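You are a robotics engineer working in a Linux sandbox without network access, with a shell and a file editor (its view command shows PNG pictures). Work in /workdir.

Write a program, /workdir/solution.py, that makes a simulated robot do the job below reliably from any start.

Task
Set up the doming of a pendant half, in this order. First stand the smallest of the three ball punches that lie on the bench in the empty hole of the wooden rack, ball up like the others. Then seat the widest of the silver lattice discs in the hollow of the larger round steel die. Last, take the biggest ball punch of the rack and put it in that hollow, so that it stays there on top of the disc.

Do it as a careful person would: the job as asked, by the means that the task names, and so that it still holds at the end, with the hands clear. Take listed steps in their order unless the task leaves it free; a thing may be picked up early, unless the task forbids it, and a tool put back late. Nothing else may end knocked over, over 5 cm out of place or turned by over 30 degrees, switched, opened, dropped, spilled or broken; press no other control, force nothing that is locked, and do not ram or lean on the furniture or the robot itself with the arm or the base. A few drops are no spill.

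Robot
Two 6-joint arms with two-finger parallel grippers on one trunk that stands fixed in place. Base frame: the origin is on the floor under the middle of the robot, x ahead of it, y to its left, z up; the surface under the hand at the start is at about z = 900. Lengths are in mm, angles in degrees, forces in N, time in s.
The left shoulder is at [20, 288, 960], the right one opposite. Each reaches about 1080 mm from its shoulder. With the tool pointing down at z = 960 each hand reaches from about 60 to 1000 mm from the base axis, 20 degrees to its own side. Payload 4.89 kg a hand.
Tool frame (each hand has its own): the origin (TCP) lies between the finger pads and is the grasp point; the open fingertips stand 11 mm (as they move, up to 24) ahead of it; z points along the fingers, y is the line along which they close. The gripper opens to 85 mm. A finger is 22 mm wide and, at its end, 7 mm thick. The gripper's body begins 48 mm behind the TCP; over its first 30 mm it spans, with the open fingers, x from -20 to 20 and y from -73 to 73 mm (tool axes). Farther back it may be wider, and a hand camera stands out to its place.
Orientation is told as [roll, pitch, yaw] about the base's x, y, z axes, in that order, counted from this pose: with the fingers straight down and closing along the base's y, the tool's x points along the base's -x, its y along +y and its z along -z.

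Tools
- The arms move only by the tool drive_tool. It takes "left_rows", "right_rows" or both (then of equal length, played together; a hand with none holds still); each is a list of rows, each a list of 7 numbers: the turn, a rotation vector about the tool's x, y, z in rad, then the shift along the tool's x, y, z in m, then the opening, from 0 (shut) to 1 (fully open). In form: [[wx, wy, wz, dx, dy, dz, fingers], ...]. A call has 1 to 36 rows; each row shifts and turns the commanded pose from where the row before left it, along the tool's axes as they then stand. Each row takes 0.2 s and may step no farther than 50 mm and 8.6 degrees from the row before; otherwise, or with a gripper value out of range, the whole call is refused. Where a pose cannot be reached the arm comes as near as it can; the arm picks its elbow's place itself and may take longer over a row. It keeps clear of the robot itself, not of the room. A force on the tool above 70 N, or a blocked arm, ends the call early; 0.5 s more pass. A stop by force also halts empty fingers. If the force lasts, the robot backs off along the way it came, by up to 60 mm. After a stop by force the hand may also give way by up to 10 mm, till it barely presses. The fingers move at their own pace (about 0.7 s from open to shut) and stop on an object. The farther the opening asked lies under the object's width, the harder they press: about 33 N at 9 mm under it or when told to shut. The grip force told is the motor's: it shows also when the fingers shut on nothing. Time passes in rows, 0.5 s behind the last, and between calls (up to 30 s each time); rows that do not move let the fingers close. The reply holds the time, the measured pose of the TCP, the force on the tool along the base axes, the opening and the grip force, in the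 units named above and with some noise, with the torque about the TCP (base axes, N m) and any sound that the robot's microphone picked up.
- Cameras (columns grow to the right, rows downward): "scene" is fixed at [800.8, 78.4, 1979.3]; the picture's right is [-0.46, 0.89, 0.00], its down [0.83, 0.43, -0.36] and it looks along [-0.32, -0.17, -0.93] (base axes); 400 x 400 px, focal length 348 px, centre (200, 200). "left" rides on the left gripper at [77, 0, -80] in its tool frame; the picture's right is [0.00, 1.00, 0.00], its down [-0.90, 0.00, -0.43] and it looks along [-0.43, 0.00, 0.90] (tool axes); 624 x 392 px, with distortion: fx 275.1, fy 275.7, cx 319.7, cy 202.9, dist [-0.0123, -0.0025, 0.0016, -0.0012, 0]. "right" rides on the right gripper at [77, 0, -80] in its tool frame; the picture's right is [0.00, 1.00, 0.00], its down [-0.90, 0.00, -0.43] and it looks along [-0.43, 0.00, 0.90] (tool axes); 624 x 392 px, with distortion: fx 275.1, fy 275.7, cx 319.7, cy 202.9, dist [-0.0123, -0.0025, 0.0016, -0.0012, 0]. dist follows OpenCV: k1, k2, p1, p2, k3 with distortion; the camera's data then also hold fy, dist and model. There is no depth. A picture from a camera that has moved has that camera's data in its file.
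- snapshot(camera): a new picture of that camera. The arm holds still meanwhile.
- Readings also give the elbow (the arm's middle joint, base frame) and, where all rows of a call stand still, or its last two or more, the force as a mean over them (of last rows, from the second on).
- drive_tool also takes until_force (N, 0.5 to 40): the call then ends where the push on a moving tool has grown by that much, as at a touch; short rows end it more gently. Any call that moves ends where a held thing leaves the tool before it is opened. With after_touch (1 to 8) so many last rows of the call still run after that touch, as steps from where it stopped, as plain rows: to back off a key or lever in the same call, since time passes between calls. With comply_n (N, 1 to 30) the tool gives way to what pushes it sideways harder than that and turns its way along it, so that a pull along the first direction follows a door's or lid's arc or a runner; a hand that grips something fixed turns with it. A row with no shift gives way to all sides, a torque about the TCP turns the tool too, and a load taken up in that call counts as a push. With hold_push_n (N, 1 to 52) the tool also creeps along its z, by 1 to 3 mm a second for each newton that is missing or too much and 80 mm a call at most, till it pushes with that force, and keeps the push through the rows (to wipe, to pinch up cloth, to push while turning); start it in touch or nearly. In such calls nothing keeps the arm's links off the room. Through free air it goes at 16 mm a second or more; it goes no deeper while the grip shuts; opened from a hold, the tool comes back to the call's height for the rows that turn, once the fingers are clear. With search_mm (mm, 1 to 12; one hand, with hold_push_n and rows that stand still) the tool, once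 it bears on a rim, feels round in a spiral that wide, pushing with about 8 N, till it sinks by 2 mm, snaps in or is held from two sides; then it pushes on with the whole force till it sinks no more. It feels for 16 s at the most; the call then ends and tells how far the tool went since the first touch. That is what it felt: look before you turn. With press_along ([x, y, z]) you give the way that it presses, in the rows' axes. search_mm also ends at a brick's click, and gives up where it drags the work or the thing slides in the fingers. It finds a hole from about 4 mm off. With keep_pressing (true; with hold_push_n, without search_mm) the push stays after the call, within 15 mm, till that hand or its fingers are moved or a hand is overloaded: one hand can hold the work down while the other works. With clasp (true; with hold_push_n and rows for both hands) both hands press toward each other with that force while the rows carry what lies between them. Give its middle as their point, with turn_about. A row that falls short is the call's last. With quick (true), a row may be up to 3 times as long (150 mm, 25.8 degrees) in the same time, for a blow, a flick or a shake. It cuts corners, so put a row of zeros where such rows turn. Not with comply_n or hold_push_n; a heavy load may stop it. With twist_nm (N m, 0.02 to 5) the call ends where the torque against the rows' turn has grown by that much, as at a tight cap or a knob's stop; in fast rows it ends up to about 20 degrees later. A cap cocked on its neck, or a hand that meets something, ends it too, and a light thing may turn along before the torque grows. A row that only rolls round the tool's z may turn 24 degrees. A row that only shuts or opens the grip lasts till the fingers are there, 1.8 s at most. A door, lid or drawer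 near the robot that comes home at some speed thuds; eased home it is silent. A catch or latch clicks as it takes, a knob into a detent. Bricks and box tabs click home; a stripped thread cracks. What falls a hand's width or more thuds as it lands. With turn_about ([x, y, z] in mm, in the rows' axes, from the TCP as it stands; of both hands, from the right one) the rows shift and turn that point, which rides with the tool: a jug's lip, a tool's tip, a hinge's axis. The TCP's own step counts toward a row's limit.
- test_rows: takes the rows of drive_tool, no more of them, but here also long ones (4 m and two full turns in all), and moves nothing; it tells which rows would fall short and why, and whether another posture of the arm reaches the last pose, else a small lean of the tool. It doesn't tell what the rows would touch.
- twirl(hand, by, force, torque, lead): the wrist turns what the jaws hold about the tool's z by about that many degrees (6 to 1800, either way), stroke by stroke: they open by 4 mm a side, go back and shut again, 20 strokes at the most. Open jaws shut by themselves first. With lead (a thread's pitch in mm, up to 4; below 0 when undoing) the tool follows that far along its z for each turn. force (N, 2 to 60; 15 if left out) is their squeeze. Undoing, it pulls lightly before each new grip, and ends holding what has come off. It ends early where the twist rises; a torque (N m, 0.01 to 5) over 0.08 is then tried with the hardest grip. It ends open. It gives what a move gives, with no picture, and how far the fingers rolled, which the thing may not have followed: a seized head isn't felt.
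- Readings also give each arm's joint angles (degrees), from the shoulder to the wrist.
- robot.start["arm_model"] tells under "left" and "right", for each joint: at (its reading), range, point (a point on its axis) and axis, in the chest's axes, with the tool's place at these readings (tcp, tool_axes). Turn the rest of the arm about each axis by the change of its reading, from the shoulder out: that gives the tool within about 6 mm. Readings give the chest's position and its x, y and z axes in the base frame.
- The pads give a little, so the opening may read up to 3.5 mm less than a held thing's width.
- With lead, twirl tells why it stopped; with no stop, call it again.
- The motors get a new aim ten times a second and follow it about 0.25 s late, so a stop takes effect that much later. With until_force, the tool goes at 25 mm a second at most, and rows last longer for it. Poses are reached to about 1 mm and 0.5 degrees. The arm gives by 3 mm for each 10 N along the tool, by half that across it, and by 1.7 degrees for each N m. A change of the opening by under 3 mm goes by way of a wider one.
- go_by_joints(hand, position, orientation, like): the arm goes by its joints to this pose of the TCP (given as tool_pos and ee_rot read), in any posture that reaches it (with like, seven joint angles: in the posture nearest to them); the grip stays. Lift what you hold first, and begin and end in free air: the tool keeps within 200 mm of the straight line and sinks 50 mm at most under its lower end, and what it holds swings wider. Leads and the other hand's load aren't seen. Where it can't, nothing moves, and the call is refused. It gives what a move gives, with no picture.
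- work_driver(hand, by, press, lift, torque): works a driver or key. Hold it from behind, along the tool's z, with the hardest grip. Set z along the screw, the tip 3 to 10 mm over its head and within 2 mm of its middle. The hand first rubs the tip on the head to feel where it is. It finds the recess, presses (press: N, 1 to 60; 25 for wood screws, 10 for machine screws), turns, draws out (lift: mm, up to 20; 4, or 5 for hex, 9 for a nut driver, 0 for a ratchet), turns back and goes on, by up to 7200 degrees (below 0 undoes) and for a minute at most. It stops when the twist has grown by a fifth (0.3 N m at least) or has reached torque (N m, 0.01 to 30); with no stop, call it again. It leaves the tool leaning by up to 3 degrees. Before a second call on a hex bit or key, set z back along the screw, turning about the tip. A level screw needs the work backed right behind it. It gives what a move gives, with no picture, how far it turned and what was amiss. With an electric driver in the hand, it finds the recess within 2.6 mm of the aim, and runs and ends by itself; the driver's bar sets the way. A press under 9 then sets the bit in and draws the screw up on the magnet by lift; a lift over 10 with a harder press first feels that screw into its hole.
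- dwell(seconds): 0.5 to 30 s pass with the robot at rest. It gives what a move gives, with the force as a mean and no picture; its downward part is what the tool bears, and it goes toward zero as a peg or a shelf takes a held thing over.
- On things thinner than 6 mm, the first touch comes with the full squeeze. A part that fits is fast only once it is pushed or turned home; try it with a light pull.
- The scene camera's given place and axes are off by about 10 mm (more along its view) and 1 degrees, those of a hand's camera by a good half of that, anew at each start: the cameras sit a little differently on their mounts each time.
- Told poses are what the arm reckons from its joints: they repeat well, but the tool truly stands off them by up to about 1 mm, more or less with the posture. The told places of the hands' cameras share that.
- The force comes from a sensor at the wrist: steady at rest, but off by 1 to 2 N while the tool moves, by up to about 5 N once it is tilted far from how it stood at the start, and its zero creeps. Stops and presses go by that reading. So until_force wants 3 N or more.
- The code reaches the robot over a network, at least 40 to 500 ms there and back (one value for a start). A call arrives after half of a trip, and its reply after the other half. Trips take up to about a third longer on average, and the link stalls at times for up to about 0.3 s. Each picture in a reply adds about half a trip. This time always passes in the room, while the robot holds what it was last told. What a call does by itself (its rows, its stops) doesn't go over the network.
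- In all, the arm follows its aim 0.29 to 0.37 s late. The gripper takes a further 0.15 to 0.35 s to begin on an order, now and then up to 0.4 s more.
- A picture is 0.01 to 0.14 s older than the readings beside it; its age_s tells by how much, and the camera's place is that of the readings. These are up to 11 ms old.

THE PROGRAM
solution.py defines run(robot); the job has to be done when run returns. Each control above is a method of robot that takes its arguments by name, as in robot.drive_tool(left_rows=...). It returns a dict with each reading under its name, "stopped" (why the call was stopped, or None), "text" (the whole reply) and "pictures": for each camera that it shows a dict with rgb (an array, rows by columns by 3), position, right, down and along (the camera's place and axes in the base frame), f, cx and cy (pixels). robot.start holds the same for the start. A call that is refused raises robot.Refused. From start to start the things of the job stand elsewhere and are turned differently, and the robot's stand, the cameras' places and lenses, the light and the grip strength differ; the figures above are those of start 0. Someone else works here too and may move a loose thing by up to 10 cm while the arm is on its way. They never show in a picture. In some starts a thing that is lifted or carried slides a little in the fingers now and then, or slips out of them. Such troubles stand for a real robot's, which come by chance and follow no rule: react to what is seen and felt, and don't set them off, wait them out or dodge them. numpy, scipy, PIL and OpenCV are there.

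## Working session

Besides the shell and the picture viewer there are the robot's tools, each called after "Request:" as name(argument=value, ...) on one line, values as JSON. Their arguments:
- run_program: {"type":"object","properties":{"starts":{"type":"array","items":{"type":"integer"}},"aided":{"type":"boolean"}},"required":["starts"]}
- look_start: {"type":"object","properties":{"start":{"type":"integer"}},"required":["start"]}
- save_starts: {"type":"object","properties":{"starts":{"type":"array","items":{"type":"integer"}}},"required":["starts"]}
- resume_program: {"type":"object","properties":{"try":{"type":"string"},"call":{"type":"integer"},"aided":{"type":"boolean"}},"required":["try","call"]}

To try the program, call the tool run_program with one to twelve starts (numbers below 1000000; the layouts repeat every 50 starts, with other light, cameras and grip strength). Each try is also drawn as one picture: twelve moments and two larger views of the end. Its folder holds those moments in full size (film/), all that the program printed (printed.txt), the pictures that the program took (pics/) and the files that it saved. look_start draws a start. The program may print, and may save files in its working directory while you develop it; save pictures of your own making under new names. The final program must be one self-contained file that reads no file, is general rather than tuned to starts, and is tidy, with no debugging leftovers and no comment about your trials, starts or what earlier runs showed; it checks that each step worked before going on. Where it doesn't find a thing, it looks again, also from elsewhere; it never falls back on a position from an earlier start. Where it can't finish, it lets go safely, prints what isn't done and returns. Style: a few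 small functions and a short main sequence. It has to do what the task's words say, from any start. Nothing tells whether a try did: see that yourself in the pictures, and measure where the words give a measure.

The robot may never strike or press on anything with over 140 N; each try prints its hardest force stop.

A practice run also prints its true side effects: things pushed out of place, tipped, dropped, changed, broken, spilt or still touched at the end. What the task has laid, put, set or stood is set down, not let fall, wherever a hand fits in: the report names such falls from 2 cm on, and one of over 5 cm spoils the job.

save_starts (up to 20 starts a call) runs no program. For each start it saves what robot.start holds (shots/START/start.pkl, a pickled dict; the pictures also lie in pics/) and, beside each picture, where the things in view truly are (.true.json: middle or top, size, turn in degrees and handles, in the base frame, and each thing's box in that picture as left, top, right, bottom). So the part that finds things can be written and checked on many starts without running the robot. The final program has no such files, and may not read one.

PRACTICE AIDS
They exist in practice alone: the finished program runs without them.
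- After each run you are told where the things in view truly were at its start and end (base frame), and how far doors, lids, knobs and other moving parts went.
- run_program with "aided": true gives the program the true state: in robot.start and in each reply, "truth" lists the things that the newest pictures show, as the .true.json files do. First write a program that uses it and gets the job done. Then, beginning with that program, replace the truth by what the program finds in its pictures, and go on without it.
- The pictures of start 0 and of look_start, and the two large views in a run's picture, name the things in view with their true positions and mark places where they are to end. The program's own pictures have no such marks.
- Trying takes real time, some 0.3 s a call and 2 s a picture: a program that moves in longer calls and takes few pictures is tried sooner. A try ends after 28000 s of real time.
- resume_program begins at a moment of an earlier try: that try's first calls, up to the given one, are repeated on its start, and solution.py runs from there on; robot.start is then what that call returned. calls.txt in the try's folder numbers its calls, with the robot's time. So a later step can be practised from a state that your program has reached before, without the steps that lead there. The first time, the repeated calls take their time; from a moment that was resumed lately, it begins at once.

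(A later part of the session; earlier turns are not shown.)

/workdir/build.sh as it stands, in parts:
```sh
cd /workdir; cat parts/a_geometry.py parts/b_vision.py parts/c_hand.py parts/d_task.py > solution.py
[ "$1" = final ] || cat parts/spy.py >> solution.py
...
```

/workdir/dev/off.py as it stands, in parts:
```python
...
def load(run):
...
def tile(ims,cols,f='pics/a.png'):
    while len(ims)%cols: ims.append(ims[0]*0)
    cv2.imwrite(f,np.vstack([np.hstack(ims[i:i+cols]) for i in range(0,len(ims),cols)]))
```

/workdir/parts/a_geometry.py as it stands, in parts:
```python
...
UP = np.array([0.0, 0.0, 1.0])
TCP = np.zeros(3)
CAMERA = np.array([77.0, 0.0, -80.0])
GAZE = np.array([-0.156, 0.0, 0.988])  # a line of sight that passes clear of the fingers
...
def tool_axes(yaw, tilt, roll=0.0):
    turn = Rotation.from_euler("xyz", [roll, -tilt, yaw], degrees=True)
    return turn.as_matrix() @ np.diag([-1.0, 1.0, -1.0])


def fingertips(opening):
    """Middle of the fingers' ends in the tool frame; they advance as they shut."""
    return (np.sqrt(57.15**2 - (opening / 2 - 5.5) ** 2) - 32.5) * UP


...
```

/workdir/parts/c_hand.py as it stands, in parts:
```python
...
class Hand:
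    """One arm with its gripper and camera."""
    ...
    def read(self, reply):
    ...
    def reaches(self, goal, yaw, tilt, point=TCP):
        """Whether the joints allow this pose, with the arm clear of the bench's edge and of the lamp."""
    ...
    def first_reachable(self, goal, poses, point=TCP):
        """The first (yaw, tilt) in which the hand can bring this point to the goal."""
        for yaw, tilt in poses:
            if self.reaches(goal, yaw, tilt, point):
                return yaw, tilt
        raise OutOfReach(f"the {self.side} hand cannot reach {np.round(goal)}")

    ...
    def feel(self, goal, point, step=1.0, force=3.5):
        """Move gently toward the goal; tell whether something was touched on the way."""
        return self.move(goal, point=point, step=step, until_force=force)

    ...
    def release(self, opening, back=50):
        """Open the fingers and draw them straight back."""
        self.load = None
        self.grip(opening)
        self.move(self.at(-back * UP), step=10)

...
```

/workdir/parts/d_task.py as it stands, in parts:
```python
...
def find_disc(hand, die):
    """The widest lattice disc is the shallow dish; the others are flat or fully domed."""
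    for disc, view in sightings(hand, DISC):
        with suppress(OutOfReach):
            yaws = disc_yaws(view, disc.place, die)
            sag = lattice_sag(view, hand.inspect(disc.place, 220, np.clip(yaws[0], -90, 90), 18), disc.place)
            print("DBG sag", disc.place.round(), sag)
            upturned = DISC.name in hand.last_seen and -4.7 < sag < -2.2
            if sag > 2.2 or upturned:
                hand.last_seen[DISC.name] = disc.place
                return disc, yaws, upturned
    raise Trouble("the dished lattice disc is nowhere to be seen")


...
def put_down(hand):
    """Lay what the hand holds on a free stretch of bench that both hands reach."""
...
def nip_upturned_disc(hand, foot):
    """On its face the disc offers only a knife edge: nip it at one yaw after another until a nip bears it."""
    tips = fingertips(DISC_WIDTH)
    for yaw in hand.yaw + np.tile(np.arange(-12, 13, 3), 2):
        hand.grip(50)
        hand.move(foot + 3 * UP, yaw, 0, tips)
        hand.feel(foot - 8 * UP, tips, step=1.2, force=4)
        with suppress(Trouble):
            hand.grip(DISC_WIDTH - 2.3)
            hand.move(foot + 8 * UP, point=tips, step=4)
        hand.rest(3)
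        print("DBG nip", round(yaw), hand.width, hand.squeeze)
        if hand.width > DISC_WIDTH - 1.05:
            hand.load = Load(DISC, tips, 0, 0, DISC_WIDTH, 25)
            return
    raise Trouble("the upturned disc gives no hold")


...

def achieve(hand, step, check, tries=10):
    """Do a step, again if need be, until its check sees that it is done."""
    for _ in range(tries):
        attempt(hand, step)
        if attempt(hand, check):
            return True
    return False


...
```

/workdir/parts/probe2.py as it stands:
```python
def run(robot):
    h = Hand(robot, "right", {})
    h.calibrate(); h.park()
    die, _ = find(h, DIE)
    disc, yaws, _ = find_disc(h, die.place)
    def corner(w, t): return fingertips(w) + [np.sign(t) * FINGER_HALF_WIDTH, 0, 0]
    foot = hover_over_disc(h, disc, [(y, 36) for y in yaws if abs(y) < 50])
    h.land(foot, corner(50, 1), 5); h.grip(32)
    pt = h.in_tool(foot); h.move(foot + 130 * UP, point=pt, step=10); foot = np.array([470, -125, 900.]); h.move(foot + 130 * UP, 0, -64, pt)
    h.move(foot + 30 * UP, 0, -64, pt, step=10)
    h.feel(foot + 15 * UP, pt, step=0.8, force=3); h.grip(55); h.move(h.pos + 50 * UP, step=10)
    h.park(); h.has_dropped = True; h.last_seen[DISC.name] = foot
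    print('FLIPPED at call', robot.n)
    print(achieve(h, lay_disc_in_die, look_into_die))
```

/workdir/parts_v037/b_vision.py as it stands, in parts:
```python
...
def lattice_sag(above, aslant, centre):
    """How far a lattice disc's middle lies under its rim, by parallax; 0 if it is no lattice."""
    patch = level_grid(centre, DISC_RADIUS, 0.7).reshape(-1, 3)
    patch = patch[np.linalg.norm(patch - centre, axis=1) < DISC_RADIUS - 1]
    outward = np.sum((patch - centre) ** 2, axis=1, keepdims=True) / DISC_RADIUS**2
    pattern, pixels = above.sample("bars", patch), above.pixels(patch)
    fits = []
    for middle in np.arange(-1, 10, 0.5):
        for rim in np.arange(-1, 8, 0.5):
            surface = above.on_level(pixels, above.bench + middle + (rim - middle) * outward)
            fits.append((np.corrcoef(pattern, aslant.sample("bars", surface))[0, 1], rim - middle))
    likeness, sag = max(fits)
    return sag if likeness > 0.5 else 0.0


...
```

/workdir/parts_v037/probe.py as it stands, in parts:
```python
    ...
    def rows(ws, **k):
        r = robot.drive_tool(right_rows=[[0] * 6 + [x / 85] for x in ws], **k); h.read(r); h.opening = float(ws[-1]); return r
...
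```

View /workdir/pics/a.png

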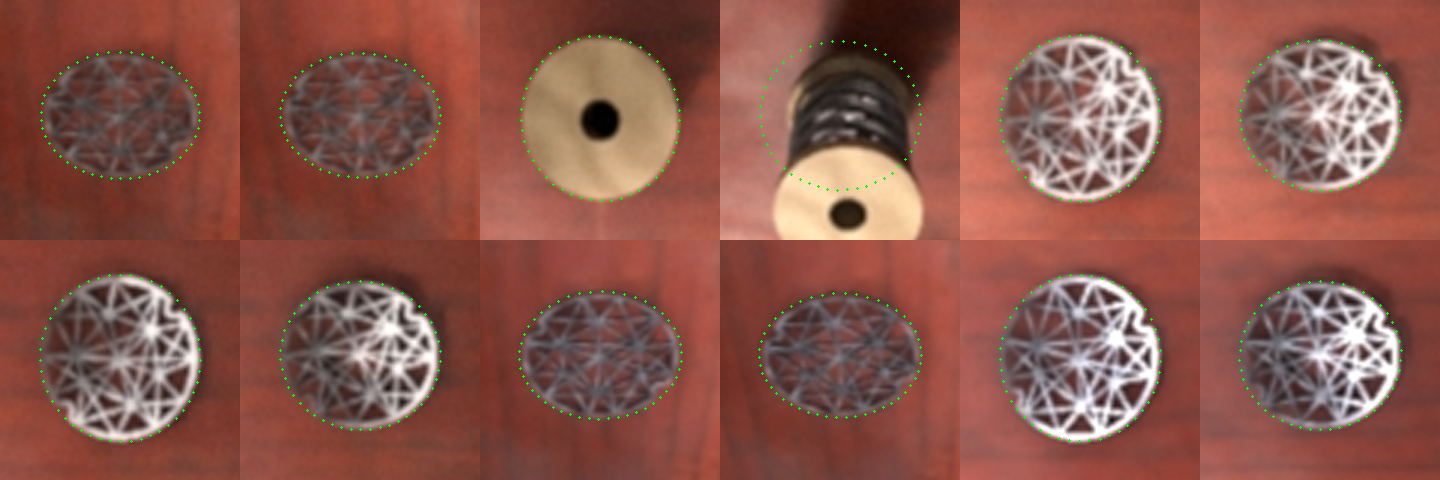

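```bash
cd /workdir && cat > t16.py <<'EOF'
import pickle,numpy as np
np.set_printoptions(suppress=True,linewidth=170,precision=0)
exec(''.join(open(f'parts/{n}.py').read() for n in ('a_geometry','b_vision','c_hand','d_task')))
class R: start=pickle.load(open('shots/9/start.pkl','rb'))
h=Hand(R,'right',{})
def pose(place,yaw,tilt):
    point=CAMERA+220*GAZE
    poses=[(yaw+swing,tilt+lean) for lean in range(0,41,5) for swing in (0,45,-45,90,-90)]
    try: y,t=h.first_reachable(place,poses,point)
    except OutOfReach: return None
    return y,t,place-tool_axes(y,t)@(220*GAZE)
for x in (350,450,550,650,720,800):
    row=''
    for y in (-550,-480,-420,-350,-200,0,60):
        p=np.array([x,y,904.]); a=pose(p,0,-9); b=pose(p,0,18)
        g=[yy for yy in (0,45,-45,90,-90) if h.reaches(p,yy,5,fingertips(50))]
        row+= ('%4d,%3d|%4d,%3d b%3d g%d  '%(a[0],a[1],b[0],b[1],np.linalg.norm(a[2]-b[2]),len(g))) if a and b else '     none %d               '%len(g)
    print(x,row)
L=np.load('dev/layouts.npy'); print(L.shape); print(L[:3])
EOF
python t16.py
```

```text
350  -90, 31| -90, 33 b  7 g0    45, -9| -90, 23 b121 g0     0, -9| -45, 18 b102 g0     0, -9|   0, 18 b102 g5     0, -9|   0, 18 b102 g5     0, -9|   0, 18 b102 g5     0, -9|   0, 18 b102 g5  
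450  -90, 26| -90, 28 b  7 g0    45, -9| -90, 18 b102 g0     0, -9| -45, 18 b102 g3     0, -9|   0, 18 b102 g5     0, -9|   0, 18 b102 g5     0, -9|   0, 18 b102 g5     0, -9|   0, 18 b102 g5  
550   90, -9| -90, 18 b102 g0    45, -9| -45, 18 b102 g2     0, -9|   0, 18 b102 g5     0, -9|   0, 18 b102 g5     0, -9|   0, 18 b102 g5     0, -9|   0, 18 b102 g5     0, -9|   0, 18 b102 g5  
650      none 0                 90, -9| -45, 38 b175 g0    90, -9|   0, 18 b102 g3    45, -9|   0, 18 b102 g5     0, -9|   0, 18 b102 g5     0, -9|   0, 18 b102 g5     0, -9|   0, 18 b102 g5  
720      none 0                    none 0                 90, -9| -45, 28 b139 g0    90, -9|   0, 18 b102 g4     0, -9|   0, 18 b102 g5   -45, -9|   0, 18 b102 g5   -45, -9|   0, 18 b102 g5  
800      none 0                    none 0                -45, 31| -45, 33 b  7 g0    90, -9| -45, 18 b102 g0    90, -9|   0, 18 b102 g5   -90, -9|   0, 18 b102 g5   -90, -9|   0, 18 b102 g4  
(50, 9)
[[   0.  560.  320.  490. -232.  850. -250.  430.  100.]
 [   1.  510.  320.  508. -191.  800. -250.  380.  100.]
 [   2.  560.  270.  654. -154.  850. -300.  430.   50.]]
```

```bash
cd /workdir && python - <<'EOF'
def sub(f,a,b):
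    s=open(f).read(); assert s.count(a)==1,(f,a,s.count(a)); open(f,'w').write(s.replace(a,b))
B='parts/b_vision.py'
sub(B,'by parallax; 0 if it is no lattice."""','by parallax; 0 if the views cannot tell."""')
sub(B,"return sag if likeness > 0.5 else 0.0","return sag if likeness > 0.5 and np.linalg.norm(above.eye - aslant.eye) > 60 else 0.0")
s=open('parts/probe2.py').read()
s=s.replace("h.has_dropped = True; ","").replace("foot = np.array([470, -125, 900.])","foot = np.array(SPOTS[int(robot.start['right_tool_pos'][0]) % len(SPOTS)] + (900.,))").replace("print(achieve(h, lay_disc_in_die, look_into_die))","print(achieve(h, lay_disc_in_die, look_into_die, 4))\nSPOTS = [(470, -125), (450, -330), (480, -200), (430, -60)]")
open('parts/probe2.py','w').write(s)
EOF
cat parts/a_geometry.py parts/b_vision.py parts/c_hand.py parts/d_task.py parts/probe2.py parts/spy.py > solution.py
```

```text
(no output)
```

Request:
run_program(starts=[9,108,120,116], aided=true)

```text
start 9: the program ran to its end; ended at 299 s after 180 calls; force stops 0; side effects: none; picture: runs/042_start9/film.png
truly, at the start (base frame, mm): small ball punch middle [380.0, 100.0, 910.0], turned -90.0 degrees; second rack hole top [510.0, 268.0, 908.0], turned -90.0 degrees; part-formed pendant half middle [475.0, -119.0, 902.0], turned -154.0 degrees; large doming die hollow top [800.0, -250.0, 943.0], turned -90.0 degrees; medium ball punch middle [510.0, 216.0, 955.0], turned -90.0 degrees; large doming die middle [800.0, -250.0, 937.0], turned -90.0 degrees; medium doming die middle [510.0, 20.0, 926.0], turned -90.0 degrees; smaller ball punch middle [510.0, 320.0, 952.0], turned -90.0 degrees; slim ball punch middle [510.0, 372.0, 951.0], turned -90.0 degrees; punch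 rack middle [510.0, 320.0, 920.0], turned -90.0 degrees
truly, at the end (base frame, mm): small ball punch middle [380.0, 100.0, 910.0], turned -90.0 degrees; second rack hole top [510.0, 268.0, 908.0], turned -90.0 degrees; part-formed pendant half middle [800.0, -246.0, 949.0], turned 128.0 degrees; large doming die hollow top [800.0, -250.0, 943.0], turned -90.0 degrees; medium ball punch middle [510.0, 216.0, 955.0], turned -90.0 degrees; large doming die middle [800.0, -250.0, 937.0], turned -90.0 degrees; largest ball punch middle [823.0, -118.0, 925.0], turned -27.0 degrees; swage block middle [732.0, -121.0, 926.0], turned 173.0 degrees; chain-nose pliers middle [714.0, -196.0, 905.0], turned -76.0 degrees; bench hammer middle [909.0, -83.0, 910.0], turned -90.0 degrees; large ball punch middle [839.0, -317.0, 916.0], turned -41.0 degrees; chain-nose pliers handle middle [686.0, -195.0, 904.0], turned to 0.0 degrees (shut 0.0, open 28.0); blued steel bar middle [686.0, -141.0, 907.0], turned 89.0 degrees; finished pendant half middle [732.0, -319.0, 904.0], turned -80.0 degrees; abrasive sheet middle [742.0, 43.0, 900.0], its own corners [[602.0, 158.0, 900.0], [602.0, -72.0, 901.0], [882.0, -72.0, 901.0], [882.0, 158.0, 900.0]], 100% lying open; medium doming die middle [510.0, 20.0, 926.0], turned -90.0 degrees
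truly, parts that move: chain-nose pliers handle turns from 0 (shut) to 28 (open) degrees: 0 at the start, 0 to 0 on the way, 0 at the end
calls 180 pictures 36 time 299.0

start 108: the program ran to its end; ended at 520 s after 313 calls; force stops 0; side effects: none; picture: runs/042_start108/film.png
truly, at the start (base frame, mm): small ball punch middle [480.0, 150.0, 910.0], turned -90.0 degrees; second rack hole top [610.0, 318.0, 908.0], turned -90.0 degrees; part-formed pendant half middle [545.0, -218.0, 902.0], turned 128.0 degrees; large doming die hollow top [900.0, -200.0, 943.0], turned -90.0 degrees; medium ball punch middle [610.0, 266.0, 955.0], turned -90.0 degrees; large doming die middle [900.0, -200.0, 937.0], turned -90.0 degrees; smaller ball punch middle [610.0, 370.0, 952.0], turned -90.0 degrees; slim ball punch middle [610.0, 422.0, 951.0], turned -90.0 degrees; binding wire spool middle [610.0, -425.0, 925.0], turned -90.0 degrees; punch rack middle [610.0, 370.0, 920.0], turned -90.0 degrees; medium doming die middle [610.0, 70.0, 926.0], turned -90.0 degrees; smallest ball punch middle [610.0, 474.0, 950.0], turned -90.0 degrees
truly, at the end (base frame, mm): small ball punch middle [480.0, 150.0, 910.0], turned -90.0 degrees; second rack hole top [610.0, 318.0, 908.0], turned -90.0 degrees; part-formed pendant half middle [900.0, -200.0, 949.0], turned 33.0 degrees; large doming die hollow top [900.0, -200.0, 943.0], turned -90.0 degrees; medium ball punch middle [610.0, 266.0, 955.0], turned -90.0 degrees; large doming die middle [900.0, -200.0, 937.0], turned -90.0 degrees; large ball punch middle [939.0, -267.0, 916.0], turned -41.0 degrees; finished pendant half middle [832.0, -269.0, 904.0], turned -80.0 degrees;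 largest ball punch middle [923.0, -68.0, 925.0], turned -27.0 degrees; swage block middle [832.0, -71.0, 926.0], turned 173.0 degrees; chain-nose pliers middle [814.0, -146.0, 905.0], turned -76.0 degrees; bench hammer middle [1009.0, -33.0, 910.0], turned -90.0 degrees; chain-nose pliers handle middle [786.0, -145.0, 904.0], turned to 0.0 degrees (shut 0.0, open 28.0); blued steel bar middle [786.0, -91.0, 907.0], turned 89.0 degrees; abrasive sheet middle [842.0, 93.0, 900.0], its own corners [[702.0, 208.0, 900.0], [702.0, -22.0, 901.0], [982.0, -22.0, 901.0], [982.0, 208.0, 900.0]], 100% lying open; smaller ball punch middle [610.0, 370.0, 952.0], turned -90.0 degrees
truly, parts that move: chain-nose pliers handle turns from 0 (shut) to 28 (open) degrees: 0 at the start, 0 to 0 on the way, 0 at the end
calls 313 pictures 46 time 520.0

start 120: the program crashed; ended at 108 s after 60 calls; force stops 0; side effects: none; picture: runs/042_start120/film.png
truly, at the start (base frame, mm): small ball punch middle [480.0, 100.0, 910.0], turned -90.0 degrees; second rack hole top [610.0, 268.0, 908.0], turned -90.0 degrees; part-formed pendant half middle [690.0, -207.0, 902.0], turned -128.0 degrees; large doming die hollow top [900.0, -250.0, 943.0], turned -90.0 degrees; medium ball punch middle [610.0, 216.0, 955.0], turned -90.0 degrees; large doming die middle [900.0, -250.0, 937.0], turned -90.0 degrees; smaller ball punch middle [610.0, 320.0, 952.0], turned -90.0 degrees; slim ball punch middle [610.0, 372.0, 951.0], turned -90.0 degrees; punch rack middle [610.0, 320.0, 920.0], turned -90.0 degrees; smallest ball punch middle [610.0, 424.0, 950.0], turned -90.0 degrees; medium doming die middle [610.0, 20.0, 926.0], turned -90.0 degrees; rawhide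 mallet middle [765.0, 330.0, 914.0], turned -82.0 degrees; binding wire spool middle [610.0, -475.0, 925.0], turned -90.0 degrees; chain-nose pliers handle middle [786.0, -195.0, 904.0], turned to 0.0 degrees (shut 0.0, open 28.0); blued steel bar middle [786.0, -142.0, 907.0], turned 89.0 degrees; chain-nose pliers middle [814.0, -196.0, 905.0], turned -76.0 degrees
truly, at the end (base frame, mm): small ball punch middle [480.0, 100.0, 910.0], turned -90.0 degrees; second rack hole top [610.0, 268.0, 908.0], turned -90.0 degrees; part-formed pendant half middle [568.0, -326.0, 902.0], turned -130.0 degrees; large doming die hollow top [900.0, -250.0, 943.0], turned -90.0 degrees; medium ball punch middle [610.0, 216.0, 955.0], turned -90.0 degrees; large doming die middle [900.0, -250.0, 937.0], turned -90.0 degrees; smaller ball punch middle [610.0, 320.0, 952.0], turned -90.0 degrees; hand file middle [680.0, -575.0, 911.0], turned -86.0 degrees; slim ball punch middle [610.0, 372.0, 951.0], turned -90.0 degrees; punch rack middle [610.0, 320.0, 920.0], turned -90.0 degrees; smallest ball punch middle [610.0, 424.0, 950.0], turned -90.0 degrees; medium doming die middle [610.0, 20.0, 926.0], turned -90.0 degrees; chain-nose pliers handle middle [786.0, -195.0, 904.0], turned to 0.0 degrees (shut 0.0, open 28.0); finished pendant half middle [832.0, -319.0, 904.0], turned -80.0 degrees; blued steel bar middle [786.0, -142.0, 907.0], turned 89.0 degrees; chain-nose pliers middle [814.0, -196.0, 905.0], turned -76.0 degrees
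truly, parts that move: chain-nose pliers handle turns from 0 (shut) to 28 (open) degrees: 0 at the start, 0 to 0 on the way, 0 at the end
calls 60 pictures 17 time 108.0
Traceback (most recent call last):
  File "solution.py", line 952, in run
    with open('dbg.txt', 'w') as f, contextlib.redirect_stdout(f): _run(spy)
                                                                   ~~~~^^^^^
  File "solution.py", line 906, in run
    h.move(foot + 30 * UP, 0, -64, pt, step=10)
    ~~~~~~^^^^^^^^^^^^^^^^^^^^^^^^^^^^^^^^^^^^^
  File "solution.py", line 432, in move
    return self.drive(rows, **options)
           ~~~~~~~~~~^^^^^^^^^^^^^^^^^
  File "solution.py", line 412, in drive
    raise Trouble(reply["stopped"])
<run_path>.Trouble: stopped in row 11 (right hand): the held thing left the tool; the commanded pose is now the measured one

start 116: the program ran to its end; ended at 568 s after 336 calls; force stops 0; side effects: none; picture: runs/042_start116/film.png
truly, at the start (base frame, mm): small ball punch middle [430.0, 100.0, 910.0], turned -90.0 degrees; second rack hole top [560.0, 268.0, 908.0], turned -90.0 degrees; part-formed pendant half middle [600.0, -144.0, 902.0], turned -128.0 degrees; large doming die hollow top [850.0, -250.0, 943.0], turned -90.0 degrees; medium ball punch middle [560.0, 216.0, 955.0], turned -90.0 degrees; large doming die middle [850.0, -250.0, 937.0], turned -90.0 degrees; smaller ball punch middle [560.0, 320.0, 952.0], turned -90.0 degrees; slim ball punch middle [560.0, 372.0, 951.0], turned -90.0 degrees; punch rack middle [560.0, 320.0, 920.0], turned -90.0 degrees; medium doming die middle [560.0, 20.0, 926.0], turned -90.0 degrees; binding wire spool middle [560.0, -475.0, 925.0], turned -90.0 degrees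; chain-nose pliers handle middle [736.0, -195.0, 904.0], turned to 0.0 degrees (shut 0.0, open 28.0); smallest ball punch middle [560.0, 424.0, 950.0], turned -90.0 degrees; blued steel bar middle [736.0, -142.0, 907.0], turned 89.0 degrees; chain-nose pliers middle [764.0, -196.0, 905.0], turned -76.0 degrees; swage block middle [782.0, -121.0, 926.0], turned 173.0 degrees
truly, at the end (base frame, mm): small ball punch middle [430.0, 100.0, 910.0], turned -90.0 degrees; second rack hole top [560.0, 268.0, 908.0], turned -90.0 degrees; part-formed pendant half middle [850.0, -248.0, 949.0], turned 128.0 degrees; large doming die hollow top [850.0, -250.0, 943.0], turned -90.0 degrees; medium ball punch middle [560.0, 216.0, 955.0], turned -90.0 degrees; large doming die middle [850.0, -250.0, 937.0], turned -90.0 degrees; largest ball punch middle [873.0, -119.0, 925.0], turned -27.0 degrees; swage block middle [782.0, -121.0, 926.0], turned 173.0 degrees; large ball punch middle [889.0, -317.0, 916.0], turned -41.0 degrees; chain-nose pliers middle [764.0, -196.0, 905.0], turned -76.0 degrees; bench hammer middle [959.0, -83.0, 910.0], turned -90.0 degrees; chain-nose pliers handle middle [736.0, -195.0, 904.0], turned to 0.0 degrees (shut 0.0, open 28.0); blued steel bar middle [736.0, -142.0, 907.0], turned 89.0 degrees; finished pendant half middle [782.0, -319.0, 904.0], turned -80.0 degrees; smaller ball punch middle [560.0, 320.0, 952.0], turned -90.0 degrees; abrasive sheet middle [792.0, 43.0, 900.0], its own corners [[652.0, 158.0, 900.0], [652.0, -72.0, 901.0], [932.0, -72.0, 901.0], [932.0, 158.0, 900.0]], 100% lying open
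truly, parts that move: chain-nose pliers handle turns from 0 (shut) to 28 (open) degrees: 0 at the start, 0 to 0 on the way, 0 at the end
calls 336 pictures 46 time 567.4
```

```bash
cd /workdir; for r in runs/042_*; do echo == $r; sed 's/DBG //; s/; the commanded pose.*//; s/stopped: stopped in//; s/(right hand)//' $r/dbg.txt | tr '\n' '|' | cut -c1-1500; echo; done
```

```text
== runs/042_start108
sag [ 547. -218.  904.] 3.5|FLIPPED at call 62|sag [ 494. -127.  904.] -2.5|nip -12 38.3 0.1|nip -9 38.3 0.1|nip -6 38.3 0.1|nip -3 38.3 0.1|nip 0 38.0 0.1|nip 3 38.0 0.1|nip 6 38.0 0.0|nip 9 38.0 0.1|nip 12 38.0 0.0|nip -12 38.0 0.0|nip -9 38.3 0.1|nip -6 38.3 0.1|nip -3 38.3 0.1|nip 0 37.6 0.1|nip 3 38.0 0.2|nip 6 38.0 0.1|nip 9 38.0 0.1|nip 12 38.0 0.0|Setback: the upturned disc gives no hold|seated 0.5 0.087 6.2|Setback: the hollow shows no disc|sag [ 489. -207.  904.] -3.5|nip -12 38.0 0.0|nip -9 38.0 0.0|nip -6 40.0 4.3|seated 0.51 0.073 6.5|Setback: the hollow shows no disc|sag [403.  30. 904.] 4.0|seated 0.9 0.184 1.2|True|

== runs/042_start116
sag [ 601. -144.  904.] 4.0|FLIPPED at call 62|sag [451. -54. 904.] -3.0|nip -12 38.4 0.0|   [call 99 t 148]  row 2 : the held thing left the tool|nip -9 38.4 0.1|nip -6 38.4 0.0|   [call 111 t 170]  row 2 : the held thing left the tool|nip -3 38.4 0.1|nip 0 39.0 2.3|nip 3 38.1 0.0|nip 6 38.1 0.2|nip 9 38.1 0.1|nip 12 38.4 0.0|nip -12 38.4 0.0|nip -9 38.4 0.1|nip -6 38.4 0.0|   [call 165 t 270]  row 2 : the held thing left the tool|nip -3 38.4 0.0|   [call 171 t 281]  row 2 : the held thing left the tool|nip 0 38.4 0.1|nip 3 38.4 0.1|nip 6 38.4 0.1|nip 9 38.4 0.1|nip 12 38.1 0.1|Setback: the upturned disc gives no hold|seated 0.48 0.089 2.7|Setback: the hollow shows no disc|sag [452. -54. 904.] -3.5|nip -12 38.1 0.0|nip -9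 38.1 0.1|nip -6 38.1 0.0|   [call 256 t 424]  row 2 : the held thing left the tool|nip -3 38.1 0.0|   [call 262 t 435]  row 2 : the held thing left the tool|nip 0 38.1 0.3|nip 3 38.1 0.0|nip 6 39.7 4.5|   [call 287 t 487]  row 11 : the held thing left the tool|Setback: the lattice disc slipped out of the fingers|seated 0.45 0.096 5.3|Setback: the hollow shows no disc|sag [364.   0. 904.] 4.0|seated 1.0 0.232 2.3|True|

== runs/042_start120
sag [ 689. -207.  904.] 3.5|   [call 60 t 108]  row 11 : the held thing left the tool|

== runs/042_start9
sag [ 475. -118.  904.] 3.5|FLIPPED at call 62|sag [ 505. -202.  904.] -3.5|nip -12 38.4 0.1|   [call 99 t 155]  row 2 : the held thing left the tool|nip -9 38.4 0.1|nip -6 38.4 0.1|   [call 111 t 178]  row 2 : the held thing left the tool|nip -3 38.4 0.1|nip 0 39.7 2.9|   [call 119 t 195]  row 8 : the held thing left the tool|seated 0.52 0.062 4.4|Setback: the hollow shows no disc|sag [329. -90. 904.] 4.0|seated 1.0 0.281 4.2|True|
```

```bash
cd /workdir && f(){ awk -v a=$2 -v b=$3 '$1>=a && $1<=b' runs/042_start$1/trace.txt | sed 's/right //; s/<lay_disc_in_die//; s/<attempt//; s/stopped in//; s/(right hand)//' | cut -c1-190; echo; }; f 9 118 136; f 116 276 290; grep -n "call 1[2-3][0-9]\|thud" runs/042_start9/dbg.txt; grep "grip<nip" runs/042_start108/trace.txt | awk 'NR%2==0{printf "%s/%s ", $(NF-2), $NF}'
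```

```text
119 t195.4 move<turn_disc_over n8  pos [509.3, -8.0, 980.6] rot [-0.7, 0.4, 0.1] F [0.6, -0.2, -0.3] w 38.4 g 0.0  row 8 : the held thing left the tool; the commanded pose is now the measure
120 t197.2 grip<release<turn_disc_over n3  pos [509.4, -8.0, 980.5] rot [-0.7, 0.4, 0.1] F [0.4, 0.0, -0.2] w 50.5 g 0.0 
121 t198.1 move<release<turn_disc_over n1  pos [509.3, -8.1, 980.5] rot [-0.2, 0.2, 0.1] F [0.7, 0.0, -0.3] w 50.5 g 0.1 
122 t201.4 move<turn_disc_over n13  pos [499.5, -7.8, 965.7] rot [0.4, -35.6, 0.1] F [2.5, -0.7, -0.4] w 50.5 g 0.2 
123 t203.2 grip<take<turn_disc_over n3  pos [499.4, -7.8, 965.9] rot [0.4, -35.6, 0.1] F [2.2, -0.9, -0.2] w 40.3 g 20.1 
124 t204.7 move<rise<fly<inspect n4  pos [499.0, -7.7, 1050.0] rot [-0.4, -35.9, 0.1] F [2.5, -0.5, -0.8] w 40.3 g 20.3 
125 t207.1 move<fly<inspect<put_down n8  pos [463.7, 48.8, 1148.7] rot [0.1, 9.4, -0.1] F [0.7, -0.1, -0.4] w 40.3 g 19.9 
128 t212.8 move<fly<put_down<turn_disc_over n18  pos [330.8, -85.2, 1048.7] rot [0.7, 64.2, -89.2] F [3.1, -2.6, -0.5] w 40.3 g 20.0 
129 t217.0 move<feel<approach<fly n17 {'until_force': 5} pos [330.5, -86.3, 968.0] rot [-0.4, 64.4, -89.7] F [3.1, -2.0, -0.2] w 40.3 g 19.9 
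130 t219.9 move<feel<put_down<turn_disc_over n11 {'until_force': 3.5} pos [330.7, -86.4, 936.0] rot [-0.2, 64.4, -90.0] F [3.2, -2.3, -0.1] w 40.3 g 19.7 
131 t222.8 move<feel<put_down<turn_disc_over n18 {'until_force': 3.5} pos [330.8, -86.3, 928.0] rot [-0.2, 64.4, -90.0] F [3.2, -2.2, 0.5] w 40.3 g 19.6  row 11 : the force on the tool chang
132 t224.6 grip<release<put_down<turn_disc_over n3  pos [330.8, -86.3, 928.0] rot [-0.2, 64.4, -90.0] F [3.0, -2.5, -0.2] w 58.3 g 0.1 
133 t226.5 move<release<put_down<turn_disc_over n6  pos [330.1, -131.1, 949.1] rot [0.8, 64.3, -89.1] F [2.9, -2.0, -0.5] w 58.3 g 0.1 
134 t228.3 move<rise<fly<inspect n5  pos [330.5, -131.3, 1050.1] rot [-0.7, 63.9, -90.0] F [3.0, -2.5, -0.2] w 58.3 g 0.0 
135 t235.5 move<fly<inspect<sightings n32  pos [799.4, -184.8, 1149.4] rot [0.0, 8.7, 90.2] F [0.5, 0.6, -0.3] w 58.3 g 0.1 

276 t463.3 move<turn_disc_over n6  pos [564.1, -8.3, 977.7] rot [-0.2, 0.1, 6.3] F [-0.3, -0.2, 0.2] w 39.7 g 3.8 
277 t465.0 grip<release<turn_disc_over n3  pos [564.2, -8.3, 977.6] rot [-0.2, 0.1, 6.2] F [0.4, -0.3, 0.2] w 49.9 g 0.1 
278 t465.9 move<release<turn_disc_over n1  pos [564.2, -8.3, 977.6] rot [-0.2, 0.1, 6.2] F [0.2, -0.2, 0.2] w 49.9 g 0.1 
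279 t469.2 move<turn_disc_over n13  pos [555.2, -9.9, 965.4] rot [0.4, -36.3, 5.9] F [0.1, -1.3, 0.1] w 49.9 g 0.1 
280 t471.1 grip<take<turn_disc_over n3  pos [554.9, -9.9, 965.3] rot [0.3, -36.2, 6.0] F [0.0, -1.3, 0.9] w 40.0 g 20.8 
281 t472.7 move<rise<fly<inspect n4  pos [554.8, -9.7, 1049.9] rot [0.0, -35.9, 6.2] F [0.2, -1.1, 0.4] w 40.0 g 20.5 
282 t475.1 move<fly<inspect<put_down n8  pos [463.1, 50.9, 1148.4] rot [-0.2, 8.7, -0.2] F [-0.4, 0.3, 0.7] w 40.0 g 21.5 
285 t480.6 move<fly<put_down<turn_disc_over n18  pos [360.8, 33.8, 1048.5] rot [0.4, 64.0, -89.6] F [0.4, -0.8, 2.1] w 40.0 g 20.9 
286 t484.8 move<feel<approach<fly n17 {'until_force': 5} pos [360.8, 35.4, 968.7] rot [-0.2, 64.2, -89.8] F [-0.1, -0.4, 2.7] w 40.0 g 20.8 
287 t487.4 move<feel<put_down<turn_disc_over n11 {'until_force': 3.5} pos [359.6, 34.1, 943.6] rot [0.0, 64.2, -90.1] F [0.6, -0.5, 2.5] w 34.9 g 0.1  row 11 : the held thing left the tool; 
288 t489.3 grip<release<let_go n3  pos [359.6, 34.0, 943.6] rot [0.0, 64.2, -90.1] F [0.9, -0.6, 2.2] w 49.9 g 0.1 
289 t490.6 move<release<let_go n2  pos [359.4, 21.1, 950.6] rot [-0.1, 64.3, -90.2] F [0.0, -1.0, 1.9] w 49.9 g 0.1 
290 t492.2 move<rise<fly<inspect n4  pos [359.5, 20.8, 1049.8] rot [-0.1, 64.2, -90.2] F [0.2, -0.8, 2.3] w 49.9 g 0.0 

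38.9/1.1 38.3/0.0 38.9/0.8 38.9/1.1 38.0/0.0 37.3/1.2 38.0/0.0 38.0/0.1 38.0/0.0 38.0/0.0 38.0/0.1 38.0/0.1 38.3/0.7 38.3/1.4 37.6/0.0 38.0/0.3 38.0/0.2 38.0/0.1 38.3/1.9 38.3/1.1 40.0/4.2 
```

```bash
cd /workdir && python - <<'EOF'
def sub(f,a,b):
    s=open(f).read(); assert s.count(a)==1,(f,a,s.count(a)); open(f,'w').write(s.replace(a,b))
D='parts/d_task.py'
sub(D,"np.tile(np.arange(-12, 13, 3), 2)","np.arange(-12, 13, 2)")
sub(D,"-4.7 < sag < -2.2","-4.7 < sag < -1.7")
sub(D,"if sag > 2.2 or","if sag > 1.7 or")
sub(D,"tries=10","tries=8")
sub(D,'''    with suppress(Trouble):
        if hand.load:
            put_down(hand)
    if hand.load:
        hand.feel(hand.pos - 300 * UP, TCP, step=3)
    hand.release(min(max(hand.width + 15, hand.opening), 85), back=15)
''','''    for set_down in (partial(put_down, hand), lambda: hand.feel(hand.pos - 300 * UP, TCP, step=3)):
        if hand.load:
            with suppress(Trouble, hand.robot.Refused):
                set_down()
    with suppress(Trouble):
        hand.release(min(max(hand.width + 15, hand.opening), 85), back=15)
''')
EOF
cat > parts/inject.py <<'EOF'

POINTS = ['move<fly<inspect<stand_small_punch', 'move<fly<inspect<put_down<lay_out_big_punch', 'move<fly<inspect<sightings<find<rest_big_punch',
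          'move<fly<hover_over_die<lay_disc_in_die', 'move<fly<stand_small_punch', 'move<rise<fly<inspect<sightings<find<rest_big_punch']
class Dropper:
    def __init__(s, robot):
        s._r = robot; s.start = robot.start; s.Refused = robot.Refused
        k = int(open('/workdir/dev/counter').read()); open('/workdir/dev/counter', 'w').write(str(k + 1))
        s.point = POINTS[k % len(POINTS)]; print('POINT', s.point)
    def __getattr__(s, name): return getattr(s._r, name)
    def drive_tool(s, **k):
        import sys
        fr = sys._getframe(1); names = []
        while fr: names.append(fr.f_code.co_name); fr = fr.f_back
        if s.point and s.point in '<'.join(names):
            s.point = None; key = [a for a in k if 'rows' in a][0]; rows = k[key]; w = rows[0][6]
            s._r.drive_tool(**{key: rows[:len(rows) // 2 + 1]})
            r = s._r.drive_tool(**{key: [[0] * 6 + [0.7]] * 2}); r = s._r.drive_tool(**{key: [[0] * 6 + [w]] * 2})
            print('DROPPED at', r[key[:-4] + 'tool_pos']); r['stopped'] = 'the held thing left the tool'
            return r
        return s._r.drive_tool(**k)
_run0 = run
def run(robot): _run0(Dropper(robot))
EOF
echo 0 > dev/counter; cat parts/a_geometry.py parts/b_vision.py parts/c_hand.py parts/d_task.py parts/inject.py parts/spy.py | sed 's/tries=8/tries=3/' > solution.py
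```

```text
(no output)
```

Request:
run_program(starts=[129,130,131,132,133,136], aided=true)

```text
start 129: the program ran to its end; ended at 475 s after 253 calls; force stops 0; side effects: none; picture: runs/043_start129/film.png
truly, at the start (base frame, mm): small ball punch middle [430.0, 150.0, 910.0], turned -90.0 degrees; second rack hole top [560.0, 318.0, 908.0], turned -90.0 degrees; part-formed pendant half middle [651.0, -99.0, 902.0], turned -105.0 degrees; large doming die hollow top [850.0, -200.0, 943.0], turned -90.0 degrees; medium ball punch middle [560.0, 266.0, 955.0], turned -90.0 degrees; large doming die middle [850.0, -200.0, 937.0], turned -90.0 degrees; smaller ball punch middle [560.0, 370.0, 952.0], turned -90.0 degrees; medium doming die middle [560.0, 70.0, 926.0], turned -90.0 degrees; slim ball punch middle [560.0, 422.0, 951.0], turned -90.0 degrees; punch rack middle [560.0, 370.0, 920.0], turned -90.0 degrees; smallest ball punch middle [560.0, 474.0, 950.0], turned -90.0 degrees
truly, at the end (base frame, mm): small ball punch middle [560.0, 317.0, 953.0], turned -176.0 degrees; second rack hole top [560.0, 318.0, 908.0], turned -90.0 degrees; large doming die hollow top [850.0, -200.0, 943.0], turned -90.0 degrees; medium ball punch middle [866.0, -218.0, 979.0], turned -142.0 degrees; large doming die middle [850.0, -200.0, 937.0], turned -90.0 degrees; smaller ball punch middle [560.0, 370.0, 952.0], turned -90.0 degrees; slim ball punch middle [560.0, 422.0, 951.0], turned -90.0 degrees; punch rack middle [560.0, 370.0, 920.0], turned -90.0 degrees; binding wire spool middle [560.0, -425.0, 925.0], turned -90.0 degrees; silver ring middle [543.0, -513.0, 906.0], turned -90.0 degrees; silver ring middle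 [535.0, -537.0, 906.0], turned -90.0 degrees; silver ring middle [567.0, -513.0, 906.0], turned -90.0 degrees; parts dish middle [555.0, -530.0, 909.0], turned -90.0 degrees; hand file middle [630.0, -525.0, 911.0], turned -86.0 degrees; silver ring middle [555.0, -551.0, 906.0], turned -90.0 degrees; silver ring middle [575.0, -537.0, 906.0], turned -90.0 degrees
truly, parts that move: kitchen scale tare button slides from 0 (shut) to 2 (open) mm: -0 at the start, -0 to -0 on the way, -0 at the end; chain-nose pliers handle turns from 0 (shut) to 28 (open) degrees: 0 at the start, 0 to 0 on the way, 0 at the end; spark button slides from 0 (shut) to 5 (open) mm: -0 at the start, -0 to -0 on the way, -0 at the end; gas knob turns from 0 (shut) to 90 (open) degrees: 0 at the start, 0 to 0 on the way, 0 at the end
calls 253 pictures 62 time 475.0

start 130: the program ran to its end; ended at 1176 s after 795 calls; force stops 0; side effects: none; picture: runs/043_start130/film.png
truly, at the start (base frame, mm): small ball punch middle [380.0, 100.0, 910.0], turned -90.0 degrees; second rack hole top [510.0, 268.0, 908.0], turned -90.0 degrees; part-formed pendant half middle [591.0, -398.0, 902.0], turned 111.0 degrees; large doming die hollow top [800.0, -250.0, 943.0], turned -90.0 degrees; medium ball punch middle [510.0, 216.0, 955.0], turned -90.0 degrees; large doming die middle [800.0, -250.0, 937.0], turned -90.0 degrees; smaller ball punch middle [510.0, 320.0, 952.0], turned -90.0 degrees; binding wire spool middle [510.0, -475.0, 925.0], turned -90.0 degrees; slim ball punch middle [510.0, 372.0, 951.0], turned -90.0 degrees; punch rack middle [510.0, 320.0, 920.0], turned -90.0 degrees; medium doming die middle [510.0, 20.0, 926.0], turned -90.0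 degrees; hand file middle [580.0, -575.0, 911.0], turned -86.0 degrees; smallest ball punch middle [510.0, 424.0, 950.0], turned -90.0 degrees; chain-nose pliers handle middle [686.0, -195.0, 904.0], turned to 0.0 degrees (shut 0.0, open 28.0); finished pendant half middle [732.0, -319.0, 904.0], turned -80.0 degrees; silver ring middle [493.0, -563.0, 906.0], turned -90.0 degrees
truly, at the end (base frame, mm): small ball punch middle [511.0, 269.0, 953.0], turned 179.0 degrees; second rack hole top [510.0, 268.0, 908.0], turned -90.0 degrees; part-formed pendant half middle [799.0, -250.0, 949.0], turned 91.0 degrees; large doming die hollow top [800.0, -250.0, 943.0], turned -90.0 degrees; medium ball punch middle [493.0, 122.0, 947.0], turned -90.0 degrees; large doming die middle [800.0, -250.0, 937.0], turned -90.0 degrees; smaller ball punch middle [510.0, 320.0, 952.0], turned -90.0 degrees; slim ball punch middle [510.0, 372.0, 951.0], turned -90.0 degrees; smallest ball punch middle [510.0, 424.0, 950.0], turned -90.0 degrees; punch rack middle [510.0, 320.0, 920.0], turned -90.0 degrees; binding wire spool middle [510.0, -475.0, 925.0], turned -90.0 degrees; silver ring middle [493.0, -563.0, 906.0], turned -90.0 degrees; hand file middle [580.0, -575.0, 911.0], turned -86.0 degrees; rawhide mallet middle [665.0, 330.0, 914.0], turned -82.0 degrees; silver ring middle [517.0, -563.0, 906.0], turned -90.0 degrees; silver ring middle [485.0, -587.0, 906.0], turned -90.0 degrees
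truly, parts that move: chain-nose pliers handle turns from 0 (shut) to 28 (open) degrees: 0 at the start, 0 to 0 on the way, 0 at the end; kitchen scale tare button slides from 0 (shut) to 2 (open) mm: -0 at the start, -0 to -0 on the way, -0 at the end
calls 795 pictures 248 time 1175.9

start 131: the program ran to its end; ended at 341 s after 212 calls; force stops 0; side effects: none; picture: runs/043_start131/film.png
truly, at the start (base frame, mm): small ball punch middle [430.0, 150.0, 910.0], turned -90.0 degrees; second rack hole top [560.0, 318.0, 908.0], turned -90.0 degrees; part-formed pendant half middle [627.0, -221.0, 902.0], turned 46.0 degrees; large doming die hollow top [850.0, -200.0, 943.0], turned -90.0 degrees; medium ball punch middle [560.0, 266.0, 955.0], turned -90.0 degrees; large doming die middle [850.0, -200.0, 937.0], turned -90.0 degrees; smaller ball punch middle [560.0, 370.0, 952.0], turned -90.0 degrees; medium doming die middle [560.0, 70.0, 926.0], turned -90.0 degrees; punch rack middle [560.0, 370.0, 920.0], turned -90.0 degrees; slim ball punch middle [560.0, 422.0, 951.0], turned -90.0 degrees; rawhide mallet middle [714.0, 380.0, 914.0], turned -82.0 degrees; smallest ball punch middle [560.0, 474.0, 950.0], turned -90.0 degrees; abrasive sheet middle [792.0, 93.0, 900.0], its own corners [[652.0, 208.0, 900.0], [652.0, -22.0, 901.0], [932.0, -22.0, 901.0], [932.0, 208.0, 900.0]], 100% lying open; binding wire spool middle [560.0, -425.0, 925.0], turned -90.0 degrees; chain-nose pliers handle middle [736.0, -145.0, 904.0], turned to 0.0 degrees (shut 0.0, open 28.0); blued steel bar middle [736.0, -91.0, 907.0], turned 89.0 degrees
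truly, at the end (base frame, mm): small ball punch middle [559.0, 319.0, 953.0], turned 169.0 degrees; second rack hole top [560.0, 318.0, 908.0], turned -90.0 degrees; part-formed pendant half middle [588.0, -464.0, 902.0], turned -77.0 degrees; large doming die hollow top [850.0, -200.0, 943.0], turned -90.0 degrees; medium ball punch middle [560.0, 266.0, 955.0], turned -90.0 degrees; large doming die middle [850.0, -200.0, 937.0], turned -90.0 degrees; smaller ball punch middle [560.0, 370.0, 952.0], turned -90.0 degrees; slim ball punch middle [560.0, 422.0, 951.0], turned -90.0 degrees; punch rack middle [560.0, 370.0, 920.0], turned -90.0 degrees; binding wire spool middle [560.0, -425.0, 925.0], turned -90.0 degrees; smallest ball punch middle [560.0, 474.0, 950.0], turned -90.0 degrees; silver ring middle [543.0, -513.0, 906.0], turned -90.0 degrees; silver ring middle [535.0, -537.0, 906.0], turned -90.0 degrees; silver ring middle [567.0, -513.0, 906.0], turned -90.0 degrees; parts dish middle [555.0, -530.0, 909.0], turned -90.0 degrees; hand file middle [630.0, -525.0, 911.0], turned -86.0 degrees
truly, parts that move: chain-nose pliers handle turns from 0 (shut) to 28 (open) degrees: 0 at the start, 0 to 0 on the way, -0 at the end; kitchen scale tare button slides from 0 (shut) to 2 (open) mm: -0 at the start, -0 to -0 on the way, -0 at the end; spark button slides from 0 (shut) to 5 (open) mm: -0 at the start, -0 to -0 on the way, -0 at the end; gas knob turns from 0 (shut) to 90 (open) degrees: 0 at the start, 0 to 0 on the way, 0 at the end
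calls 212 pictures 55 time 340.6

start 132: the program ran to its end; ended at 699 s after 343 calls; force stops 0; side effects: none; picture: runs/043_start132/film.png
truly, at the start (base frame, mm): small ball punch middle [480.0, 100.0, 910.0], turned -90.0 degrees; second rack hole top [610.0, 268.0, 908.0], turned -90.0 degrees; part-formed pendant half middle [703.0, -251.0, 902.0], turned -101.0 degrees; large doming die hollow top [900.0, -250.0, 943.0], turned -90.0 degrees; medium ball punch middle [610.0, 216.0, 955.0], turned -90.0 degrees; large doming die middle [900.0, -250.0, 937.0], turned -90.0 degrees; smaller ball punch middle [610.0, 320.0, 952.0], turned -90.0 degrees; medium doming die middle [610.0, 20.0, 926.0], turned -90.0 degrees
truly, at the end (base frame, mm): small ball punch middle [610.0, 269.0, 953.0], turned 106.0 degrees; second rack hole top [610.0, 268.0, 908.0], turned -90.0 degrees; large doming die hollow top [900.0, -250.0, 943.0], turned -90.0 degrees; medium ball punch middle [915.0, -266.0, 978.0], turned -129.0 degrees; large doming die middle [900.0, -250.0, 937.0], turned -90.0 degrees; smaller ball punch middle [610.0, 320.0, 952.0], turned -90.0 degrees; slim ball punch middle [610.0, 372.0, 951.0], turned -90.0 degrees; smallest ball punch middle [610.0, 424.0, 950.0], turned -90.0 degrees; punch rack middle [610.0, 320.0, 920.0], turned -90.0 degrees; binding wire spool middle [610.0, -475.0, 925.0], turned -90.0 degrees; silver ring middle [593.0, -563.0, 906.0], turned -90.0 degrees; silver ring middle [585.0, -587.0, 906.0], turned -90.0 degrees; silver ring middle [617.0, -563.0, 906.0], turned -90.0 degrees; parts dish middle [605.0, -580.0, 909.0], turned -90.0 degrees; hand file middle [680.0, -575.0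, 911.0], turned -86.0 degrees; silver ring middle [605.0, -601.0, 906.0], turned -90.0 degrees
truly, parts that move: kitchen scale tare button slides from 0 (shut) to 2 (open) mm: -0 at the start, -0 to -0 on the way, -0 at the end; chain-nose pliers handle turns from 0 (shut) to 28 (open) degrees: 0 at the start, 0 to 0 on the way, 0 at the end
calls 343 pictures 78 time 698.8

start 133: the program ran to its end; ended at 413 s after 248 calls; force stops 0; side effects: none; picture: runs/043_start133/film.png
truly, at the start (base frame, mm): small ball punch middle [480.0, 50.0, 910.0], turned -90.0 degrees; second rack hole top [610.0, 218.0, 908.0], turned -90.0 degrees; part-formed pendant half middle [562.0, -264.0, 902.0], turned -48.0 degrees; large doming die hollow top [900.0, -300.0, 943.0], turned -90.0 degrees; medium ball punch middle [610.0, 166.0, 955.0], turned -90.0 degrees; large doming die middle [900.0, -300.0, 937.0], turned -90.0 degrees; smaller ball punch middle [610.0, 270.0, 952.0], turned -90.0 degrees; slim ball punch middle [610.0, 322.0, 951.0], turned -90.0 degrees; punch rack middle [610.0, 270.0, 920.0], turned -90.0 degrees; medium doming die middle [610.0, -30.0, 926.0], turned -90.0 degrees; binding wire spool middle [610.0, -525.0, 925.0], turned -90.0 degrees; smallest ball punch middle [610.0, 374.0, 950.0], turned -90.0 degrees; chain-nose pliers handle middle [786.0, -245.0, 904.0], turned to 0.0 degrees (shut 0.0, open 28.0); blued steel bar middle [786.0, -192.0, 907.0], turned 89.0 degrees; hand file middle [680.0, -625.0, 911.0], turned -86.0 degrees; chain-nose pliers middle [814.0, -246.0, 905.0], turned -76.0 degrees
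truly, at the end (base frame, mm): small ball punch middle [610.0, 218.0, 953.0], turned -177.0 degrees; second rack hole top [610.0, 218.0, 908.0], turned -90.0 degrees; large doming die hollow top [900.0, -300.0, 943.0], turned -90.0 degrees; medium ball punch middle [917.0, -315.0, 978.0], turned 38.0 degrees; large doming die middle [900.0, -300.0, 937.0], turned -90.0 degrees; slim ball punch middle [610.0, 322.0, 951.0], turned -90.0 degrees; smaller ball punch middle [610.0, 270.0, 952.0], turned -90.0 degrees; smallest ball punch middle [610.0, 374.0, 950.0], turned -90.0 degrees; punch rack middle [610.0, 270.0, 920.0], turned -90.0 degrees; binding wire spool middle [610.0, -525.0, 925.0], turned -90.0 degrees; medium doming die middle [610.0, -30.0, 926.0], turned -90.0 degrees; silver ring middle [593.0, -613.0, 906.0], turned -90.0 degrees; silver ring middle [617.0, -613.0, 906.0], turned -90.0 degrees; silver ring middle [585.0, -637.0, 906.0], turned -90.0 degrees; hand file middle [680.0, -625.0, 911.0], turned -86.0 degrees; parts dish middle [605.0, -630.0, 909.0], turned -90.0 degrees
truly, parts that move: chain-nose pliers handle turns from 0 (shut) to 28 (open) degrees: 0 at the start, 0 to 0 on the way, 0 at the end; kitchen scale tare button slides from 0 (shut) to 2 (open) mm: -0 at the start, -0 to -0 on the way, -0 at the end
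calls 248 pictures 57 time 413.3

start 136: the program ran to its end; ended at 432 s after 255 calls; force stops 0; side effects: none; picture: runs/043_start136/film.png
truly, at the start (base frame, mm): small ball punch middle [380.0, 50.0, 910.0], turned -90.0 degrees; second rack hole top [510.0, 218.0, 908.0], turned -90.0 degrees; part-formed pendant half middle [618.0, -291.0, 902.0], turned -51.0 degrees; large doming die hollow top [800.0, -300.0, 943.0], turned -90.0 degrees; medium ball punch middle [510.0, 166.0, 955.0], turned -90.0 degrees; large doming die middle [800.0, -300.0, 937.0], turned -90.0 degrees; medium doming die middle [510.0, -30.0, 926.0], turned -90.0 degrees; smaller ball punch middle [510.0, 270.0, 952.0], turned -90.0 degrees; punch rack middle [510.0, 270.0, 920.0], turned -90.0 degrees; slim ball punch middle [510.0, 322.0, 951.0], turned -90.0 degrees; smallest ball punch middle [510.0, 374.0, 950.0], turned -90.0 degrees; blued steel bar middle [686.0, -192.0, 907.0], turned 89.0 degrees; chain-nose pliers handle middle [686.0, -245.0, 904.0], turned to 0.0 degrees (shut 0.0, open 28.0); swage block middle [732.0, -171.0, 926.0], turned 173.0 degrees; rawhide mallet middle [665.0, 280.0, 914.0], turned -82.0 degrees; chain-nose pliers middle [714.0, -246.0, 905.0], turned -76.0 degrees
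truly, at the end (base frame, mm): small ball punch middle [510.0, 217.0, 953.0], turned -75.0 degrees; second rack hole top [511.0, 218.0, 908.0], turned -90.0 degrees; large doming die hollow top [800.0, -300.0, 943.0], turned -90.0 degrees; medium ball punch middle [816.0, -318.0, 979.0], turned -127.0 degrees; large doming die middle [800.0, -300.0, 937.0], turned -90.0 degrees; slim ball punch middle [510.0, 322.0, 951.0], turned -90.0 degrees; smaller ball punch middle [511.0, 270.0, 952.0], turned -90.0 degrees; punch rack middle [511.0, 270.0, 920.0], turned -90.0 degrees; binding wire spool middle [510.0, -525.0, 925.0], turned -90.0 degrees; rawhide mallet middle [665.0, 280.0, 914.0], turned -82.0 degrees; chain-nose pliers handle middle [686.0, -245.0, 904.0], turned to 0.0 degrees (shut 0.0, open 28.0); medium doming die middle [510.0, -30.0, 926.0], turned -90.0 degrees; hand file middle [580.0, -625.0, 911.0], turned -86.0 degrees; silver ring middle [493.0, -613.0, 906.0], turned -90.0 degrees; blued steel bar middle [686.0, -192.0, 907.0], turned 89.0 degrees; silver ring middle [517.0, -613.0, 906.0], turned -90.0 degrees
truly, parts that move: chain-nose pliers handle turns from 0 (shut) to 28 (open) degrees: 0 at the start, 0 to 0 on the way, 0 at the end; kitchen scale tare button slides from 0 (shut) to 2 (open) mm: -0 at the start, -0 to -0 on the way, -0 at the end
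calls 255 pictures 59 time 432.0
```

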